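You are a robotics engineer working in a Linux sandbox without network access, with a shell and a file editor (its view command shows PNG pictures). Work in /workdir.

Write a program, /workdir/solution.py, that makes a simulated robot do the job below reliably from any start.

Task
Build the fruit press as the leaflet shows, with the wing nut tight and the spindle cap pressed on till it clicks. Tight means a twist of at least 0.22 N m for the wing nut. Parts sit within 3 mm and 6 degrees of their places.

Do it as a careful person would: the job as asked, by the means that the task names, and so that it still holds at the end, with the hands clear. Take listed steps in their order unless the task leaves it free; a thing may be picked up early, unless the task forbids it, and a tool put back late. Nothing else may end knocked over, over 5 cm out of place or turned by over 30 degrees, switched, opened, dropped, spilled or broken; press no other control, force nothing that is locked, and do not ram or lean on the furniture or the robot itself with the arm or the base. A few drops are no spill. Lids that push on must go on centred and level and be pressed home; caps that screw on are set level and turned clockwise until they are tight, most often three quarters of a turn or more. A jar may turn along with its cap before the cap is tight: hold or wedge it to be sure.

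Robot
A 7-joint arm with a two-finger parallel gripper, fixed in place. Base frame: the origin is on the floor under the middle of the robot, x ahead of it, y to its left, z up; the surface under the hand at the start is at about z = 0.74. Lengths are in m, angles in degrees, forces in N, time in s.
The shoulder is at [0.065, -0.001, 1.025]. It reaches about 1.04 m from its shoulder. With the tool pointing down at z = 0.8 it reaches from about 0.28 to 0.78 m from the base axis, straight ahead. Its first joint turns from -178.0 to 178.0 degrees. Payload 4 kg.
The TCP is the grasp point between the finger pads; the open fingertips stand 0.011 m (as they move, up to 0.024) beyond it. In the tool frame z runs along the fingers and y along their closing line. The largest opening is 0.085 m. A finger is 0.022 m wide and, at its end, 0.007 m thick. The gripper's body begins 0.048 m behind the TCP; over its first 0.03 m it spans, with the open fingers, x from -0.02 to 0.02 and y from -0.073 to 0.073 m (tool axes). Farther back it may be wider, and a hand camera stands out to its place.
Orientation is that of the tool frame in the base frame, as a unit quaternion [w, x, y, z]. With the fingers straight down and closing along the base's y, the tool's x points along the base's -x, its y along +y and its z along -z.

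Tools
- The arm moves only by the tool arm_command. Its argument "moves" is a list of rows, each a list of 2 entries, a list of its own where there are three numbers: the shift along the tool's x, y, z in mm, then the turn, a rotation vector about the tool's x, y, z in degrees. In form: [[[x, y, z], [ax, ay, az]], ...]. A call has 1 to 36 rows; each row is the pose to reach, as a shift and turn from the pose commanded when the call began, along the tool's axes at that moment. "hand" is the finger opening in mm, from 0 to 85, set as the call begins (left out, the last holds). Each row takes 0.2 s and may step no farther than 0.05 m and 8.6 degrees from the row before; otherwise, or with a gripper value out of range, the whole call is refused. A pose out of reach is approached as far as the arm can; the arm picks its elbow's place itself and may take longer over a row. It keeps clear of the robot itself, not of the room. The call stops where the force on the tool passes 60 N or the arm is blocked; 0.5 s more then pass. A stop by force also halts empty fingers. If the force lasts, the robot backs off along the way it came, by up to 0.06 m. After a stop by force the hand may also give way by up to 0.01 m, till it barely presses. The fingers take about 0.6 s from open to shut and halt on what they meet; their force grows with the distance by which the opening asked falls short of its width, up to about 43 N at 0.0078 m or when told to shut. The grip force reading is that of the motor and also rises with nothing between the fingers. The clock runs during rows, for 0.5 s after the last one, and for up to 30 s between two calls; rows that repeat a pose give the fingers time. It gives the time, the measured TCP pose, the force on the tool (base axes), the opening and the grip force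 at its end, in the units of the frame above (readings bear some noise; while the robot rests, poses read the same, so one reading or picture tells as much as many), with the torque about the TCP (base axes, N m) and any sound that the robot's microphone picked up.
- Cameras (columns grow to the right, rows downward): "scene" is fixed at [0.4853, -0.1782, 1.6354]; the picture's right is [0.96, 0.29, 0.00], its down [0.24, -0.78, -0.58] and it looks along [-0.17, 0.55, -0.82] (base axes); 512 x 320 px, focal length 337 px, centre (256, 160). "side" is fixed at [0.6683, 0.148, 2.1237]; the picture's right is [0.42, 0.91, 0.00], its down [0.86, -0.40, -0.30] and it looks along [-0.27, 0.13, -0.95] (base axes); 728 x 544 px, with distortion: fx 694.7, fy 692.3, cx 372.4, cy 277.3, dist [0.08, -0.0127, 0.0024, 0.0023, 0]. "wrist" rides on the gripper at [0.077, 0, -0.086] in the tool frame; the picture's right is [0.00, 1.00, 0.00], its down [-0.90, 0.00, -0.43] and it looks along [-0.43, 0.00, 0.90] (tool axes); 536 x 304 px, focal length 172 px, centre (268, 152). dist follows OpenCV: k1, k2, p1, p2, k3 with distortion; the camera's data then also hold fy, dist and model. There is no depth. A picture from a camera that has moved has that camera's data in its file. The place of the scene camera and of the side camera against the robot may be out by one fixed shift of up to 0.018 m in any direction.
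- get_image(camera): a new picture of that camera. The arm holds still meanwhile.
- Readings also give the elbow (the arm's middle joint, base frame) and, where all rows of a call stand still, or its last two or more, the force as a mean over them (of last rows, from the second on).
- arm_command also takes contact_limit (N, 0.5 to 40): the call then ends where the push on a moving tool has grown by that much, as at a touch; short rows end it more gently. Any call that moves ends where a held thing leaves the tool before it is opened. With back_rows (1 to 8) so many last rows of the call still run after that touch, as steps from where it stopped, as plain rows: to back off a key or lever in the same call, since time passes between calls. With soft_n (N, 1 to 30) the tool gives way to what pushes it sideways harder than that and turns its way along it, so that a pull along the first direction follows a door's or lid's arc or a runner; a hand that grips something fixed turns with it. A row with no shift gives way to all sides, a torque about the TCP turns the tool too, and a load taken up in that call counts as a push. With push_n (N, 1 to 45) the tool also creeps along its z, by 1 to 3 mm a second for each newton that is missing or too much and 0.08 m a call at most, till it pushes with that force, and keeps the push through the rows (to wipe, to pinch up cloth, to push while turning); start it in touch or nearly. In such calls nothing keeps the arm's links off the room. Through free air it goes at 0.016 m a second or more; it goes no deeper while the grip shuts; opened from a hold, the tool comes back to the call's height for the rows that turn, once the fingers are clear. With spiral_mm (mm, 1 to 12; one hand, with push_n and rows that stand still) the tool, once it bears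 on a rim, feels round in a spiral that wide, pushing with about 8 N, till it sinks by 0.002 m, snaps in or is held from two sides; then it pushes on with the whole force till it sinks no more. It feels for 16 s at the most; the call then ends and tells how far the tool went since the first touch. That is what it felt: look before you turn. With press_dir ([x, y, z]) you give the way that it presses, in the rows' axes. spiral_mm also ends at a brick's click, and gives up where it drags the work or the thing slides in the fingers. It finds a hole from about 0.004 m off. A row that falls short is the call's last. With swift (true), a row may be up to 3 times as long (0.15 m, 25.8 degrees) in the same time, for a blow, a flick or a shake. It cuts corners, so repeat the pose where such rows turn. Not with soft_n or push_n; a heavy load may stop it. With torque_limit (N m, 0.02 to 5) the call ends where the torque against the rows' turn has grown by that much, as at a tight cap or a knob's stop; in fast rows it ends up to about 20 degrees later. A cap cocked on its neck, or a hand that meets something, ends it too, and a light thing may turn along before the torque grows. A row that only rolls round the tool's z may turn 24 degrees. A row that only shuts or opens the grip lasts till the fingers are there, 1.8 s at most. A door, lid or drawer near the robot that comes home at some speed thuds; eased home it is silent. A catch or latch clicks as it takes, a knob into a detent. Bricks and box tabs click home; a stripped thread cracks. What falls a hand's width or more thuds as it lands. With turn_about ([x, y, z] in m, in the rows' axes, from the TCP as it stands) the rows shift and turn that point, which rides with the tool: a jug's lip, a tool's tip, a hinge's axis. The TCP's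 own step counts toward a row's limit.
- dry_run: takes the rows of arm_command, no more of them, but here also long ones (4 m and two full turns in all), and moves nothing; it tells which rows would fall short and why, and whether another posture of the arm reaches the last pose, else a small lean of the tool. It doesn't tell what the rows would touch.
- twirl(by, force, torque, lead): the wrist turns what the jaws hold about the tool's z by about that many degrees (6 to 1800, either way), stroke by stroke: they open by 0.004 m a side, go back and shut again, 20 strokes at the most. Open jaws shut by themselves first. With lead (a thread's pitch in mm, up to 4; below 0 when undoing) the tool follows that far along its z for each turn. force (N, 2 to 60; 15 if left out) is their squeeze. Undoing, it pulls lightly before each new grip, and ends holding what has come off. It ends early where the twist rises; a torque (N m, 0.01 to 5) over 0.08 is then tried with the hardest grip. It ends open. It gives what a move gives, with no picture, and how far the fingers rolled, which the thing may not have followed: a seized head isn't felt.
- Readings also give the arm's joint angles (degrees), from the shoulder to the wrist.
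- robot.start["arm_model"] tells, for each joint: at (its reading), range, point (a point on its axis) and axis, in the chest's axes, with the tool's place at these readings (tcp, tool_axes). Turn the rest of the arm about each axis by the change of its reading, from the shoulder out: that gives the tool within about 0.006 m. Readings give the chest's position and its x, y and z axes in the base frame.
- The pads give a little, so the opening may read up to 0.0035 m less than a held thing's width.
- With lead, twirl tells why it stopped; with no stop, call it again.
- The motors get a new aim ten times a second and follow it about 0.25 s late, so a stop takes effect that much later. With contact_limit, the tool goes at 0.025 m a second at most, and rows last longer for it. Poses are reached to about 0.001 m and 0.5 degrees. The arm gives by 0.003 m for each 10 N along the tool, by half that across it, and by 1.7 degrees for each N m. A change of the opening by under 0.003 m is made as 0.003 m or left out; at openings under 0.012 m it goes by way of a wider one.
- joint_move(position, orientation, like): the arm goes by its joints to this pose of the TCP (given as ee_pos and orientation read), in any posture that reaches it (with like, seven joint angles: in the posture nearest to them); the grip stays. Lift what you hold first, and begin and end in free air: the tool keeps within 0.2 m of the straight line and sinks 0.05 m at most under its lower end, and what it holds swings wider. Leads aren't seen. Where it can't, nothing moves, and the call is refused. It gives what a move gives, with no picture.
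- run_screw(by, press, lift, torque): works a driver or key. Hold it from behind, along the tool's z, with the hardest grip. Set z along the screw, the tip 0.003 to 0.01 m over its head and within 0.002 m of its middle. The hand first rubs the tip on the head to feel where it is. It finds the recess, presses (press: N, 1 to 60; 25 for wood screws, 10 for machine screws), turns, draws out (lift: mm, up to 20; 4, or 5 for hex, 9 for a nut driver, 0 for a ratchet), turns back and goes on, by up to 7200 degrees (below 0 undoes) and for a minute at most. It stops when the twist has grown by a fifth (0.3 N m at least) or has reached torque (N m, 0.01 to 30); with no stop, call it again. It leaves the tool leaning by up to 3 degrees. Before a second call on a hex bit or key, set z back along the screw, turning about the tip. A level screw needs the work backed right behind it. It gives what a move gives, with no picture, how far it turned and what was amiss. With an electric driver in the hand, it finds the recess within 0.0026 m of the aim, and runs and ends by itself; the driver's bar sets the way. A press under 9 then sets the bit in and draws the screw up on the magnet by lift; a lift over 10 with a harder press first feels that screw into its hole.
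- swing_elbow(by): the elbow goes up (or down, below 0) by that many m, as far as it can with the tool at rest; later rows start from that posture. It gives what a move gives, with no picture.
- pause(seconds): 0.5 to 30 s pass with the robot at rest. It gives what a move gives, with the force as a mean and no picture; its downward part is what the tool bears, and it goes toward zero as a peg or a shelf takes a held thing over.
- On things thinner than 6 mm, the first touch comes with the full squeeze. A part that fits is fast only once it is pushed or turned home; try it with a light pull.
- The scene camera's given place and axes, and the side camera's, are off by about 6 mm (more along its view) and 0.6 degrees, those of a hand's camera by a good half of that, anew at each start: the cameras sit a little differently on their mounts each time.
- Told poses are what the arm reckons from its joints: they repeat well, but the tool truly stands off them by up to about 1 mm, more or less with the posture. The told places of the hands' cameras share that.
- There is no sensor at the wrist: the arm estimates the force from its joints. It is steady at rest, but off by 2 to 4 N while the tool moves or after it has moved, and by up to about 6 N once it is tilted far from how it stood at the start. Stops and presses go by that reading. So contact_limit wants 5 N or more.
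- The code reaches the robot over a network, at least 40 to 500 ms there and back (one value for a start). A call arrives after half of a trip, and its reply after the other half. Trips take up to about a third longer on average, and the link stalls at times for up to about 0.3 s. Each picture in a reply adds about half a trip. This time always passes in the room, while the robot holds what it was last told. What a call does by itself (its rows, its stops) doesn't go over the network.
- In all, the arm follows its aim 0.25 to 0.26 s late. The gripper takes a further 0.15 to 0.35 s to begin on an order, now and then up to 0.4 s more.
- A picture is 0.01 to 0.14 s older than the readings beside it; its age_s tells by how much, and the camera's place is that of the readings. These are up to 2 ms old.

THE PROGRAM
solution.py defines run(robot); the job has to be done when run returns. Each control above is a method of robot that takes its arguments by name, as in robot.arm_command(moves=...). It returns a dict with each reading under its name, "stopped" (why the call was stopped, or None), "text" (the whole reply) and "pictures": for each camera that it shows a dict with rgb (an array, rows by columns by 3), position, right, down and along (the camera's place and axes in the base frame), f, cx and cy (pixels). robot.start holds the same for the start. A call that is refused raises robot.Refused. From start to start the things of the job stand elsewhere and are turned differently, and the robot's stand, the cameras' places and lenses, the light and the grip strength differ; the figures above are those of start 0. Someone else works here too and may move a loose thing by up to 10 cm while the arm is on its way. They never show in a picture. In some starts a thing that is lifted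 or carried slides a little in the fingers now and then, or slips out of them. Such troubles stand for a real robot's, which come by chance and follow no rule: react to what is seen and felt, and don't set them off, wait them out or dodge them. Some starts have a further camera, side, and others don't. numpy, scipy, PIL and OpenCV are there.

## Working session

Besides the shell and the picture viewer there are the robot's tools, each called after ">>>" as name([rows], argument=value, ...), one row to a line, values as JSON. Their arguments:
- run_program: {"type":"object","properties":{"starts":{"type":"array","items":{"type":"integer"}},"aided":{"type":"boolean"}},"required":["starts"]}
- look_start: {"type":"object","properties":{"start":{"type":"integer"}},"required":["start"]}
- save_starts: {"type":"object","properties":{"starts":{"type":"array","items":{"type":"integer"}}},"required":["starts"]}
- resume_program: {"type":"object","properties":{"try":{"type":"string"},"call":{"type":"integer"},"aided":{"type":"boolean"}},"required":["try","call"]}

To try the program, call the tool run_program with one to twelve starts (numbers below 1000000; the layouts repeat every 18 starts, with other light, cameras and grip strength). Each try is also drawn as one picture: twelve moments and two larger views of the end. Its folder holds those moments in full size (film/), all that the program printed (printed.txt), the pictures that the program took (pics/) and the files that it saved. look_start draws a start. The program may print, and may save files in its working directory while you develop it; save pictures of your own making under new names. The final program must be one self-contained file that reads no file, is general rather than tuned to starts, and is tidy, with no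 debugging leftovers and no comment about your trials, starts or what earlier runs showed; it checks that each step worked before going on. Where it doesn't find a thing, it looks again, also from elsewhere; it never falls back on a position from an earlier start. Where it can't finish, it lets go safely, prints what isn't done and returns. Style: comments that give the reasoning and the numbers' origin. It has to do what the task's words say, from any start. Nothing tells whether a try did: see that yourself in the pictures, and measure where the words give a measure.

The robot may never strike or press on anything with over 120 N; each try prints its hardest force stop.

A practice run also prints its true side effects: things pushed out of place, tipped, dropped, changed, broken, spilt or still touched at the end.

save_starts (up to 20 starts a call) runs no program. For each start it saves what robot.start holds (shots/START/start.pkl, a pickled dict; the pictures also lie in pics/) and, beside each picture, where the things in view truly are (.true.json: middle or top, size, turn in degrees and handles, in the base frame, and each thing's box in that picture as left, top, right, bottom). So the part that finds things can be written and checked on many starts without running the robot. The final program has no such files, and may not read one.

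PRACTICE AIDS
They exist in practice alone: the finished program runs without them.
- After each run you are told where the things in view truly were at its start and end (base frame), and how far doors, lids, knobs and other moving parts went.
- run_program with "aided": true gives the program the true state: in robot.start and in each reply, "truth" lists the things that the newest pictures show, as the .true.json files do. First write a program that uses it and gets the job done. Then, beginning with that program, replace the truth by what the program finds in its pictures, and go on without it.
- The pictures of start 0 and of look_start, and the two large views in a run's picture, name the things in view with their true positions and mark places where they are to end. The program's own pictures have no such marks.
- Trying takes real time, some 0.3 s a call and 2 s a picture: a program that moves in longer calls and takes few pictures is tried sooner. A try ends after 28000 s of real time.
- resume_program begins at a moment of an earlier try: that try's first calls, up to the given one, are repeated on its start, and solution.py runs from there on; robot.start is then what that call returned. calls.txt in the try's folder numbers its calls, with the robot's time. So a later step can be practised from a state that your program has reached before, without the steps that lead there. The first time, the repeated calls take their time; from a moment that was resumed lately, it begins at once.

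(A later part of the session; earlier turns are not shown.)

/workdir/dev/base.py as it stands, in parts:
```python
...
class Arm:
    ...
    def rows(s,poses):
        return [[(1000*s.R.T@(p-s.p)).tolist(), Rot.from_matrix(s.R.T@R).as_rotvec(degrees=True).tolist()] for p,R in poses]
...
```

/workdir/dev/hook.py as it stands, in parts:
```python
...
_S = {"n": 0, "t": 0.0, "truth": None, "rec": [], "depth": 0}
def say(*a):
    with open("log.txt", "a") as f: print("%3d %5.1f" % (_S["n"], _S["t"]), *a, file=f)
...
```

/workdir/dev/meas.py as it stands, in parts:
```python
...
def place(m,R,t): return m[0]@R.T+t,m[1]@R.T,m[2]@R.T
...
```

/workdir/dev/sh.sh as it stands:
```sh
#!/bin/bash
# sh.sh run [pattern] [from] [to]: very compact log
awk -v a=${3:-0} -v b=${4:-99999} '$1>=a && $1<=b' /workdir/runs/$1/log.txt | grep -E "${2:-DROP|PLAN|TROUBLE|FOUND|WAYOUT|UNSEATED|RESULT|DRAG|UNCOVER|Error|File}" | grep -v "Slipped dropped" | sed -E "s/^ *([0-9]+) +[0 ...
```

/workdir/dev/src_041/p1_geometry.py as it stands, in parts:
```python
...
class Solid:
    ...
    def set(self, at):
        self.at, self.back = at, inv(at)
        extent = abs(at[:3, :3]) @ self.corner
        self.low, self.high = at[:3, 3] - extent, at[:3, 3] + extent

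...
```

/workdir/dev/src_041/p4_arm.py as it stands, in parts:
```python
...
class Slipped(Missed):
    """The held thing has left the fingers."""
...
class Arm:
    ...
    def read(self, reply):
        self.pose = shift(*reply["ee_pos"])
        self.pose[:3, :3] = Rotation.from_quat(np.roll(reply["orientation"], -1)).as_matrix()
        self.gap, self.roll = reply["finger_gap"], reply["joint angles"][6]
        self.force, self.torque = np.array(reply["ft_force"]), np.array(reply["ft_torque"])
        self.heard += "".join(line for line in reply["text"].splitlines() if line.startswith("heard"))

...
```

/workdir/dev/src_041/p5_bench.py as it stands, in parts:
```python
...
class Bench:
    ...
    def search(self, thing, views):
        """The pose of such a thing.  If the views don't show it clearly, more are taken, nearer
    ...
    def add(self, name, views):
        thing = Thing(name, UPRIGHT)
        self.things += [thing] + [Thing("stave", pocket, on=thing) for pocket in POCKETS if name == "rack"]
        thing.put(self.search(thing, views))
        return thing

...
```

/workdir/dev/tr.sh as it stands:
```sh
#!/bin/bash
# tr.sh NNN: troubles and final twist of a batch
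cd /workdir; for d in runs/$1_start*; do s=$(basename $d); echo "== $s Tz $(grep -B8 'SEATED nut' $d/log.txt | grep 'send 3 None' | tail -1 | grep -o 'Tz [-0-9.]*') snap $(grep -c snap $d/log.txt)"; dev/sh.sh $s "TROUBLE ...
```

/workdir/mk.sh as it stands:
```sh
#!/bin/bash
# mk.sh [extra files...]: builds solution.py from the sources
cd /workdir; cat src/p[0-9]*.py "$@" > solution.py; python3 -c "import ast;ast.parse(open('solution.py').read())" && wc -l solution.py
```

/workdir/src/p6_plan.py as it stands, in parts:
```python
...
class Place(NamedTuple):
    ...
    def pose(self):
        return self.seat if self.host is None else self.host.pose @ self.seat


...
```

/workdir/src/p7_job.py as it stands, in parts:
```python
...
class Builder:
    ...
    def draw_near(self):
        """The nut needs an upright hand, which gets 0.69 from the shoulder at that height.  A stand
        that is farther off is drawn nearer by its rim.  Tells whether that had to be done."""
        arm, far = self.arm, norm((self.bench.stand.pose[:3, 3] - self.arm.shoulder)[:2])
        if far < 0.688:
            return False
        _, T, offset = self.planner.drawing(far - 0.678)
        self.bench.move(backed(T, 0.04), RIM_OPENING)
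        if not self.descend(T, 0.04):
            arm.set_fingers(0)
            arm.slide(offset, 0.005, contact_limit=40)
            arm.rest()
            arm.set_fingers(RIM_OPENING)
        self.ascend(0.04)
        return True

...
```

>>> run_program(starts=[113,5015,7001,7004])

```text
start 113: the program ran to its end; ended at 845 s after 395 calls; force stops 0; side effects: none; picture: runs/042_start113/film.png
truly, at the start (base frame, m): press stand middle [0.488, 0.532, 0.847], turned -129.0 degrees; drain disc middle [0.343, 0.409, 0.752], turned -19.0 degrees; pressing plate middle [0.807, 0.279, 0.782], turned -156.0 degrees; basket hoop middle [0.247, 0.84, 0.748], turned -118.0 degrees; pressing block middle [0.658, 0.126, 0.75], turned -110.0 degrees; thrust collar middle [0.105, 0.545, 0.745], turned -8.0 degrees; oak stave middle [0.363, 0.689, 0.793], turned -45.0 degrees; oak stave middle [0.672, 0.36, 0.793], turned -40.0 degrees; oak stave middle [0.269, 0.596, 0.793], turned -45.0 degrees; oak stave middle [0.587, 0.259, 0.793], turned -40.0 degrees; oak stave middle [0.701, 0.394, 0.793], turned -40.0 degrees; oak stave middle [0.3, 0.627, 0.793], turned -45.0 degrees; oak stave middle [0.616, 0.293, 0.793], turned -40.0 degrees; oak stave middle [0.206, 0.534, 0.793], turned -45.0 degrees; oak stave middle [0.331, 0.658, 0.793], turned -45.0 degrees; oak stave middle [0.644, 0.326, 0.793], turned -40.0 degrees
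truly, at the end (base frame, m): press stand middle [0.486, 0.533, 0.847], turned -130.0 degrees; drain disc middle [0.496, 0.524, 0.794], turned -31.0 degrees; pressing plate middle [0.495, 0.524, 0.848], turned -152.0 degrees; basket hoop middle [0.496, 0.524, 0.872], turned -159.0 degrees; pressing block middle [0.496, 0.525, 0.901], turned 50.0 degrees; thrust collar middle [0.496, 0.525, 0.916], turned -49.0 degrees; oak stave middle [0.533, 0.569, 0.829], turned -40.0 degrees; oak stave middle [0.553, 0.514, 0.829], turned -100.0 degrees; oak stave middle [0.451, 0.562, 0.829], turned 50.0 degrees; oak stave middle [0.486, 0.467, 0.829], turned -9.0 degrees; oak stave middle [0.55, 0.544, 0.829], turned -70.0 degrees; oak stave middle [0.476, 0.579, 0.829], turned 20.0 degrees; oak stave middle [0.515, 0.47, 0.829], turned 19.0 degrees; oak stave middle [0.441, 0.505, 0.829], turned -70.0 degrees; oak stave middle [0.506, 0.581, 0.829], turned -10.0 degrees; oak stave middle [0.54, 0.487, 0.829], turned -130.0 degrees
The fruit press is built.
t 845

start 5015: the program ran to its end; ended at 978 s after 455 calls; force stops 0; side effects: none; picture: runs/042_start5015/film.png
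truly, at the start (base frame, m): press stand middle [0.358, 0.601, 0.847], turned 55.0 degrees; drain disc middle [0.202, 0.447, 0.752], turned -38.0 degrees; pressing plate middle [0.73, 0.249, 0.782], turned -144.0 degrees; basket hoop middle [-0.041, 0.731, 0.748], turned -126.0 degrees; pressing block middle [0.431, 0.367, 0.75], turned -50.0 degrees; thrust collar middle [0.08, 0.477, 0.745], turned -149.0 degrees; oak stave middle [0.258, 0.784, 0.793], turned -38.0 degrees; oak stave middle [0.575, 0.372, 0.793], turned -42.0 degrees; oak stave middle [0.176, 0.68, 0.793], turned -38.0 degrees; oak stave middle [0.486, 0.274, 0.793], turned -42.0 degrees; oak stave middle [0.605, 0.405, 0.793], turned -42.0 degrees; oak stave middle [0.203, 0.715, 0.793], turned -38.0 degrees; oak stave middle [0.516, 0.307, 0.793], turned -42.0 degrees; oak stave middle [0.122, 0.611, 0.793], turned -38.0 degrees; oak stave middle [0.23, 0.749, 0.793], turned -38.0 degrees; oak stave middle [0.545, 0.34, 0.793], turned -42.0 degrees
truly, at the end (base frame, m): press stand middle [0.365, 0.609, 0.847], turned 53.0 degrees; drain disc middle [0.355, 0.617, 0.794], turned -60.0 degrees; pressing plate middle [0.354, 0.617, 0.848], turned -91.0 degrees; basket hoop middle [0.356, 0.616, 0.872], turned -163.0 degrees; pressing block middle [0.355, 0.617, 0.901], turned -126.0 degrees; thrust collar middle [0.354, 0.617, 0.916], turned -150.0 degrees; oak stave middle [0.32, 0.57, 0.829], turned -38.0 degrees; oak stave middle [0.389, 0.663, 0.829], turned -38.0 degrees; oak stave middle [0.331, 0.67, 0.829], turned 23.0 degrees; oak stave middle [0.377, 0.563, 0.829], turned 24.0 degrees; oak stave middle [0.408, 0.639, 0.829], turned -67.0 degrees; oak stave middle [0.361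, 0.675, 0.829], turned -7.0 degrees; oak stave middle [0.401, 0.582, 0.829], turned -127.0 degrees; oak stave middle [0.301, 0.594, 0.829], turned -67.0 degrees; oak stave middle [0.297, 0.624, 0.829], turned -97.0 degrees; oak stave middle [0.412, 0.61, 0.829], turned -97.0 degrees
The fruit press is built.
t 978

start 7001: the program ran to its end; ended at 897 s after 405 calls; force stops 0; side effects: none; picture: runs/042_start7001/film.png
truly, at the start (base frame, m): press stand middle [0.375, 0.585, 0.847], turned -135.0 degrees; drain disc middle [0.258, 0.453, 0.752], turned -52.0 degrees; pressing plate middle [0.552, 0.153, 0.782], turned 63.0 degrees; basket hoop middle [0.06, 0.75, 0.748], turned 73.0 degrees; pressing block middle [0.56, 0.493, 0.75], turned 169.0 degrees; thrust collar middle [0.363, 0.392, 0.745], turned 173.0 degrees; oak stave middle [0.328, 0.769, 0.793], turned -42.0 degrees; oak stave middle [0.504, 0.377, 0.793], turned -35.0 degrees; oak stave middle [0.24, 0.671, 0.793], turned -42.0 degrees; oak stave middle [0.428, 0.269, 0.793], turned -35.0 degrees; oak stave middle [0.529, 0.413, 0.793], turned -35.0 degrees; oak stave middle [0.269, 0.704, 0.793], turned -42.0 degrees; oak stave middle [0.453, 0.305, 0.793], turned -35.0 degrees; oak stave middle [0.18, 0.606, 0.793], turned -42.0 degrees; oak stave middle [0.299, 0.736, 0.793], turned -42.0 degrees; oak stave middle [0.479, 0.341, 0.793], turned -35.0 degrees
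truly, at the end (base frame, m): press stand middle [0.382, 0.604, 0.847], turned -130.0 degrees; drain disc middle [0.392, 0.596, 0.794], turned -63.0 degrees; pressing plate middle [0.393, 0.596, 0.848], turned 101.0 degrees; basket hoop middle [0.393, 0.596, 0.872], turned 33.0 degrees; pressing block middle [0.393, 0.596, 0.901], turned -130.0 degrees; thrust collar middle [0.393, 0.596, 0.916], turned -152.0 degrees; oak stave middle [0.355, 0.551, 0.829], turned -41.0 degrees; oak stave middle [0.449, 0.586, 0.829], turned -100.0 degrees; oak stave middle [0.372, 0.65, 0.829], turned 20.0 degrees; oak stave middle [0.412, 0.541, 0.829], turned 20.0 degrees; oak stave middle [0.447, 0.616, 0.829], turned -70.0 degrees; oak stave middle [0.402, 0.653, 0.829], turned -10.0 degrees; oak stave middle [0.437, 0.558, 0.829], turned -130.0 degrees; oak stave middle [0.338, 0.576, 0.829], turned -70.0 degrees; oak stave middle [0.335, 0.606, 0.829], turned -100.0 degrees; oak stave middle [0.429, 0.64, 0.829], turned -40.0 degrees
The fruit press is built.
t 897

start 7004: the program ran to its end; ended at 937 s after 411 calls; force stops 0; side effects: none; picture: runs/042_start7004/film.png
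truly, at the start (base frame, m): press stand middle [0.435, 0.518, 0.847], turned -46.0 degrees; drain disc middle [0.259, 0.429, 0.752], turned 148.0 degrees; pressing plate middle [0.67, 0.153, 0.782], turned -28.0 degrees; basket hoop middle [0.08, 0.732, 0.748], turned 110.0 degrees; pressing block middle [0.598, 0.456, 0.75], turned -15.0 degrees; thrust collar middle [0.339, 0.637, 0.745], turned 16.0 degrees; oak stave middle [0.308, 0.718, 0.793], turned -45.0 degrees; oak stave middle [0.687, 0.357, 0.793], turned -46.0 degrees; oak stave middle [0.214, 0.624, 0.793], turned -45.0 degrees; oak stave middle [0.592, 0.266, 0.793], turned -46.0 degrees; oak stave middle [0.719, 0.388, 0.793], turned -46.0 degrees; oak stave middle [0.245, 0.655, 0.793], turned -45.0 degrees; oak stave middle [0.624, 0.296, 0.793], turned -46.0 degrees; oak stave middle [0.152, 0.562, 0.793], turned -45.0 degrees; oak stave middle [0.276, 0.687, 0.793], turned -45.0 degrees; oak stave middle [0.656, 0.327, 0.793], turned -46.0 degrees
truly, at the end (base frame, m): press stand middle [0.449, 0.54, 0.847], turned -46.0 degrees; drain disc middle [0.458, 0.549, 0.794], turned 131.0 degrees; pressing plate middle [0.459, 0.548, 0.848], turned 30.0 degrees; basket hoop middle [0.459, 0.549, 0.872], turned 79.0 degrees; pressing block middle [0.459, 0.548, 0.901], turned -46.0 degrees; thrust collar middle [0.458, 0.549, 0.916], turned 0.0 degrees; oak stave middle [0.417, 0.508, 0.829], turned -46.0 degrees; oak stave middle [0.501, 0.589, 0.829], turned -46.0 degrees; oak stave middle [0.419, 0.591, 0.829], turned -136.0 degrees; oak stave middle [0.499, 0.507, 0.829], turned -137.0 degrees; oak stave middle [0.443, 0.493, 0.829], turned -16.0 degrees; oak stave middle [0.445,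 0.605, 0.829], turned 14.0 degrees; oak stave middle [0.515, 0.532, 0.829], turned -106.0 degrees; oak stave middle [0.402, 0.535, 0.829], turned -76.0 degrees; oak stave middle [0.475, 0.605, 0.829], turned -16.0 degrees; oak stave middle [0.516, 0.562, 0.829], turned -76.0 degrees
The fruit press is built.
t 937
```

```bash
cd /workdir; dev/tr.sh 042; for s in 113 5015 7001 7004; do grep -E "SURVEY|contact_limit': 40" runs/042_start$s/log.txt | sed -E "s/SURVEY \[[^]]*\]//; s/\('leaflet.*//; s/ gap.*//" | cut -c1-150; done
```

```text
== 042_start113 Tz Tz 0.79 snap 1
== 042_start5015 Tz Tz 0.81 snap 1
314 TROUBLE Missed the nut is not where it should be
331 nut FOUND [.4131 .1716 .7534] 0 (- -)
== 042_start7001 Tz Tz 0.66 snap 1
== 042_start7004 Tz Tz 0.67 snap 1
 18  28.0  [('stand', [0.497, 0.524]), 
 23  72.0    send 7 None {'contact_limit': 40} [0.4559, 0.4727, 0.8146] err [-4.5, -6.9, -0.4] 1.2 F [-9.4, -12.7, 5.5] Tz 0.04
 44 104.1  [('stand', [0.513, 0.543]), 
 66 175.3  [('stand', [0.513, 0.543]), 
 70 218.3    send 6 None {'contact_limit': 40} [0.4194, 0.4758, 0.8152] err [4.7, 2.2, 0.2] 0.7 F [9.0, 6.8, -0.2] Tz 0.26
 90 249.0  [('stand', [0.495, 0.524]), 
 18  29.9  [('stand', [0.347, 0.608]), 
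 23  75.0    send 9 None {'contact_limit': 40} [0.3238, 0.5589, 0.8144] err [-2.8, -6.3, -0.7] 0.9 F [-4.4, -11.3, 5.9] Tz 0.02
 44 109.3  [('stand', [0.364, 0.638]), 
 67 183.5  [('stand', [0.364, 0.638]), 
 72 227.9    send 6 None {'contact_limit': 40} [0.3149, 0.5358, 0.8156] err [2.0, 5.1, 0.4] 0.9 F [4.3, 7.5, 0.1] Tz 0.11
 92 260.6  [('stand', [0.354, 0.616]), 
 18  28.3  [('stand', [0.384, 0.576]), 
 23  74.5    send 11 None {'contact_limit': 40} [0.4326, 0.529, 0.8148] err [-2.3, -7.3, -0.4] 2.1 F [-7.7, -15.3, 4.4] Tz 0.9
 44 107.7  [('stand', [0.398, 0.612]), 
 67 180.8  [('stand', [0.398, 0.612]), 
 72 224.9    send 5 None {'contact_limit': 40} [0.346, 0.5181, 0.8151] err [1.7, 3.6, -0.1] 0.5 F [2.9, 9.9, 1.0] Tz 0.07
 92 256.8  [('stand', [0.391, 0.595]), 
 18  32.2  [('stand', [0.445, 0.527]), 
 22  77.2    send 13 None {'contact_limit': 40} [0.4086, 0.5163, 0.8139] err [-2.8, -4.3, -1.2] 1.1 F [-5.9, -9.1, 1.3] Tz -0.23
 43 112.9  [('stand', [0.476, 0.576]), 
 48 158.2    send 7 None {'contact_limit': 40} [0.409, 0.4861, 0.817] err [4.9, 9.7, 1.7] 2.1 F [5.4, 9.2, 1.2] Tz 0.2
 68 193.0  [('stand', [0.467, 0.557]), 
 72 235.9    send 3 None {'contact_limit': 40} [0.3897, 0.4899, 0.8148] err [2.7, -2.7, -0.2] 0.4 F [8.2, 6.1, 0.2] Tz -0.05
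 92 269.7  [('stand', [0.459, 0.549]), 
```

```bash
cd /workdir/dev; sed -i 's/drawing(far - 0.678)/drawing(far - 0.672)   # the stand lags the hand by up to 0.01/' ../src/p7_job.py; cp -r ../src src_042; cat > t57.py <<'E'
import re,glob,numpy as np
tot=0
for f in sorted(glob.glob('/workdir/runs/0[2-4]*/log.txt')):
    name=f.split('/')[-2]
    if int(name[:3]) not in (24,26,28,29,39,40,41,42): continue
    tot+=1; L=open(f).read().split('\n'); st=None; plan=None; out=[]
    for i,l in enumerate(L):
        m=re.search(r"\('stand', \[(.*?)\]",l)
        if m: st=np.array(eval(m[1]))
        m=re.search(r'PLAN (\w+) cost.*?\[(.*?)\]',l)
        if m and 'DRAG' not in l: plan=m[1],np.array(m[2].split(),float)
        if 'Slipped a part' in l:
            s=L[i+1]; p=np.array(eval(re.search(r'\[[-0-9., ]+\]',s.split('send')[1])[0]))
            fo=next((x for x in L[i:] if 'FOUND' in x),''); m=re.search(r'FOUND \[(.*?)\] (\d+)',fo)
            q=np.array(m[1].split(),float) if m else p
            out.append('%s from%.0f to%.0f z%.0f roll%.0f st%.0f t%s'%(plan[0],100*np.linalg.norm(p[:2]-plan[1][:2]),100*np.linalg.norm(p[:2]-st),100*(p[2]-.74),100*np.linalg.norm(q[:2]-p[:2]),100*np.linalg.norm(q[:2]-st),m[2] if m else '?'))
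    if out: print(name[1:].replace('_start','.'),'; '.join(out))
print(tot)
E
python3 t57.py
```

```text
24.0 stave from18 to11 z19 roll6 st15 t0
24.3 collar from15 to13 z15 roll2 st15 t0
26.102 nut from10 to10 z20 roll1 st11 t88
26.107 collar from0 to19 z5 roll0 st19 t0
26.111 nut from11 to13 z16 roll4 st17 t0Traceback (most recent call last):
  File "/workdir/dev/t57.py", line 16, in <module>
    out.append('%s from%.0f to%.0f z%.0f roll%.0f st%.0f t%s'%(plan[0],100*np.linalg.norm(p[:2]-plan[1][:2]),100*np.linalg.norm(p[:2]-st),100*(p[2]-.74),100*np.linalg.norm(q[:2]-p[:2]),100*np.linalg.norm(q[:2]-st),m[2] if m else '?'))
                                                                                                                                ~~~~~^~~
TypeError: unsupported operand type(s) for -: 'float' and 'NoneType'
```

```bash
cd /workdir/dev; sed -i "s/    tot+=1; L=open(f).read().split('\\\\n'); st=None/    if 'SURVEY' not in open(f).read(): continue\n&/" t57.py; python3 t57.py | tail -n +6; cat states.py | cut -c1-200 | head -5; cat mkresume.py
```

```text
29.114 cap from0 to18 z6 roll0 st18 t0
29.116 block from12 to16 z24 roll8 st24 t0
29.118 nut from16 to16 z25 roll2 st18 t0
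29.121 disc from4 to19 z11 roll4 st23 t0
29.123 nut from5 to32 z7 roll5 st35 t138
39.5017 block from0 to22 z6 roll0 st22 t0; nut from7 to20 z7 roll6 st15 t0
39.5021 block from0 to19 z5 roll0 st19 t0
40.5010 stave from21 to16 z22 roll6 st15 t90
40.5011 stave from10 to13 z26 roll7 st15 t90
40.5024 stave from1 to25 z14 roll1 st25 t0; stave from14 to18 z22 roll5 st15 t90
41.7014 nut from1 to18 z18 roll3 st15 t92; nut from3 to15 z7 roll5 st11 t139
72

_STATES = _pickle.loads(__import__("base64").b64decode("gASVJgABAAAAAABdlCh9lCiMBHRvb2yUjBZudW1weS5fY29yZS5tdWx0aWFycmF5lIwMX3JlY29uc3RydWN0lJOUjAVudW1weZSMB25kYXJyYXmUk5RLAIWUQwFilIeUUpQoSwFLBEsEhpRo
# builds dev/resume.py: states of earlier tries at given calls, and a loop of forced drops
import pickle,base64,sys,glob,re,numpy as np
S=[]; EXTRA=[('026_start102',253,'nut')]
for run in sorted(glob.glob('/workdir/runs/026_start*')):
    k=int(run.split('start')[-1]); st=pickle.load(open('/workdir/shots/%d/start.pkl'%(k%18),'rb'))
    R={r['n']:r for r in pickle.load(open(run+'/rec.pkl','rb'))}; L=open(run+'/log.txt').read().split('\n'); out=[]
    seated=[l.split() for l in L if ' SEATED ' in l]
    for key,w in (('disc',seated[0]),('stave4',seated[4]),('stave8',seated[8]),('staves',seated[13]),('block',next(w for w in seated if w[3]=='block'))):
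        r=R[int(w[0])]; S.append(dict(tool=r['tool'],things=r['things'],mount=r['mount'],model=st['arm_model'],chest=st['chest position'],key=key,first=next(x for x in R.values() if len(x['things'])>20)['things'])); out.append('%s:%s'%(key,w[0]))
    print(k,*out)
for run,n,lost in EXTRA:
    k=int(run.split('start')[-1]); st=pickle.load(open('/workdir/shots/%d/start.pkl'%(k%18),'rb')); R={r['n']:r for r in pickle.load(open('/workdir/runs/'+run+'/rec.pkl','rb'))}; r=R[n]
    S.append(dict(tool=r['tool'],things=R[298]['things'],mount=r['mount'],model=st['arm_model'],chest=st['chest position'],key='x',lost=lost,first=next(x for x in R.values() if len(x['things'])>20)['things']))
open('/workdir/dev/states.py','w').write('\n_STATES = _pickle.loads(__import__("base64").b64decode("%s"))\n'%base64.b64encode(pickle.dumps(S)).decode())
```

```bash
cd /workdir/dev; cat > drop2.py <<'E'

# ---- practice: let parts fall in motion at a random point of the carry
import random as _random
_D = {"r": None, "seen": set(), "res": [], "open": None}
_lower0 = Builder.lower
def _lower_drop(self, part, place):
    arm = self.arm
    r = _D["r"] = _D["r"] or _random.Random(int(1e9 * part.pose[0, 3]))
    if place.host is self.bench.stand:
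        if _D["open"] and _D["open"][0] is part:
            say("RESULT ok", part.name, _S["n"] - _D["open"][1]); _D["res"].append("%s+%d" % (part.name, _S["n"] - _D["open"][1])); _D["open"] = None
        if id(part) not in _D["seen"] and not _D["open"]:
            _D["seen"].add(id(part))
            if r.random() < _P.get(part.name, 0.5):
                old = arm.send; _D["open"] = part, _S["n"]
                def send(rows, opening=None, **k):
                    del arm.send
                    n = r.randrange(1, max(2, len(rows) - 3))
                    old(rows[:n]); old(rows[n:n + 3] or rows[-1:], arm.gap + 0.012); say("DROP", part.name, np.round(part.middle, 3), "row", n, len(rows), "off %.3f" % norm((part.middle - self.bench.stand.pose[:3, 3])[:2]))
                    raise Slipped("dropped")
                arm.send = send
    return _lower0(self, part, place)
Builder.lower = _lower_drop
_leave0 = Builder.leave
def _leave(self):
    print(*_D["res"], "OPEN " + _D["open"][0].name if _D["open"] else ""); _leave0(self)
Builder.leave = _leave
_P = {"stave": 0.12}
E
cd ..; ./mk.sh dev/hook.py dev/drop2.py
```

```text
2199 solution.py
```

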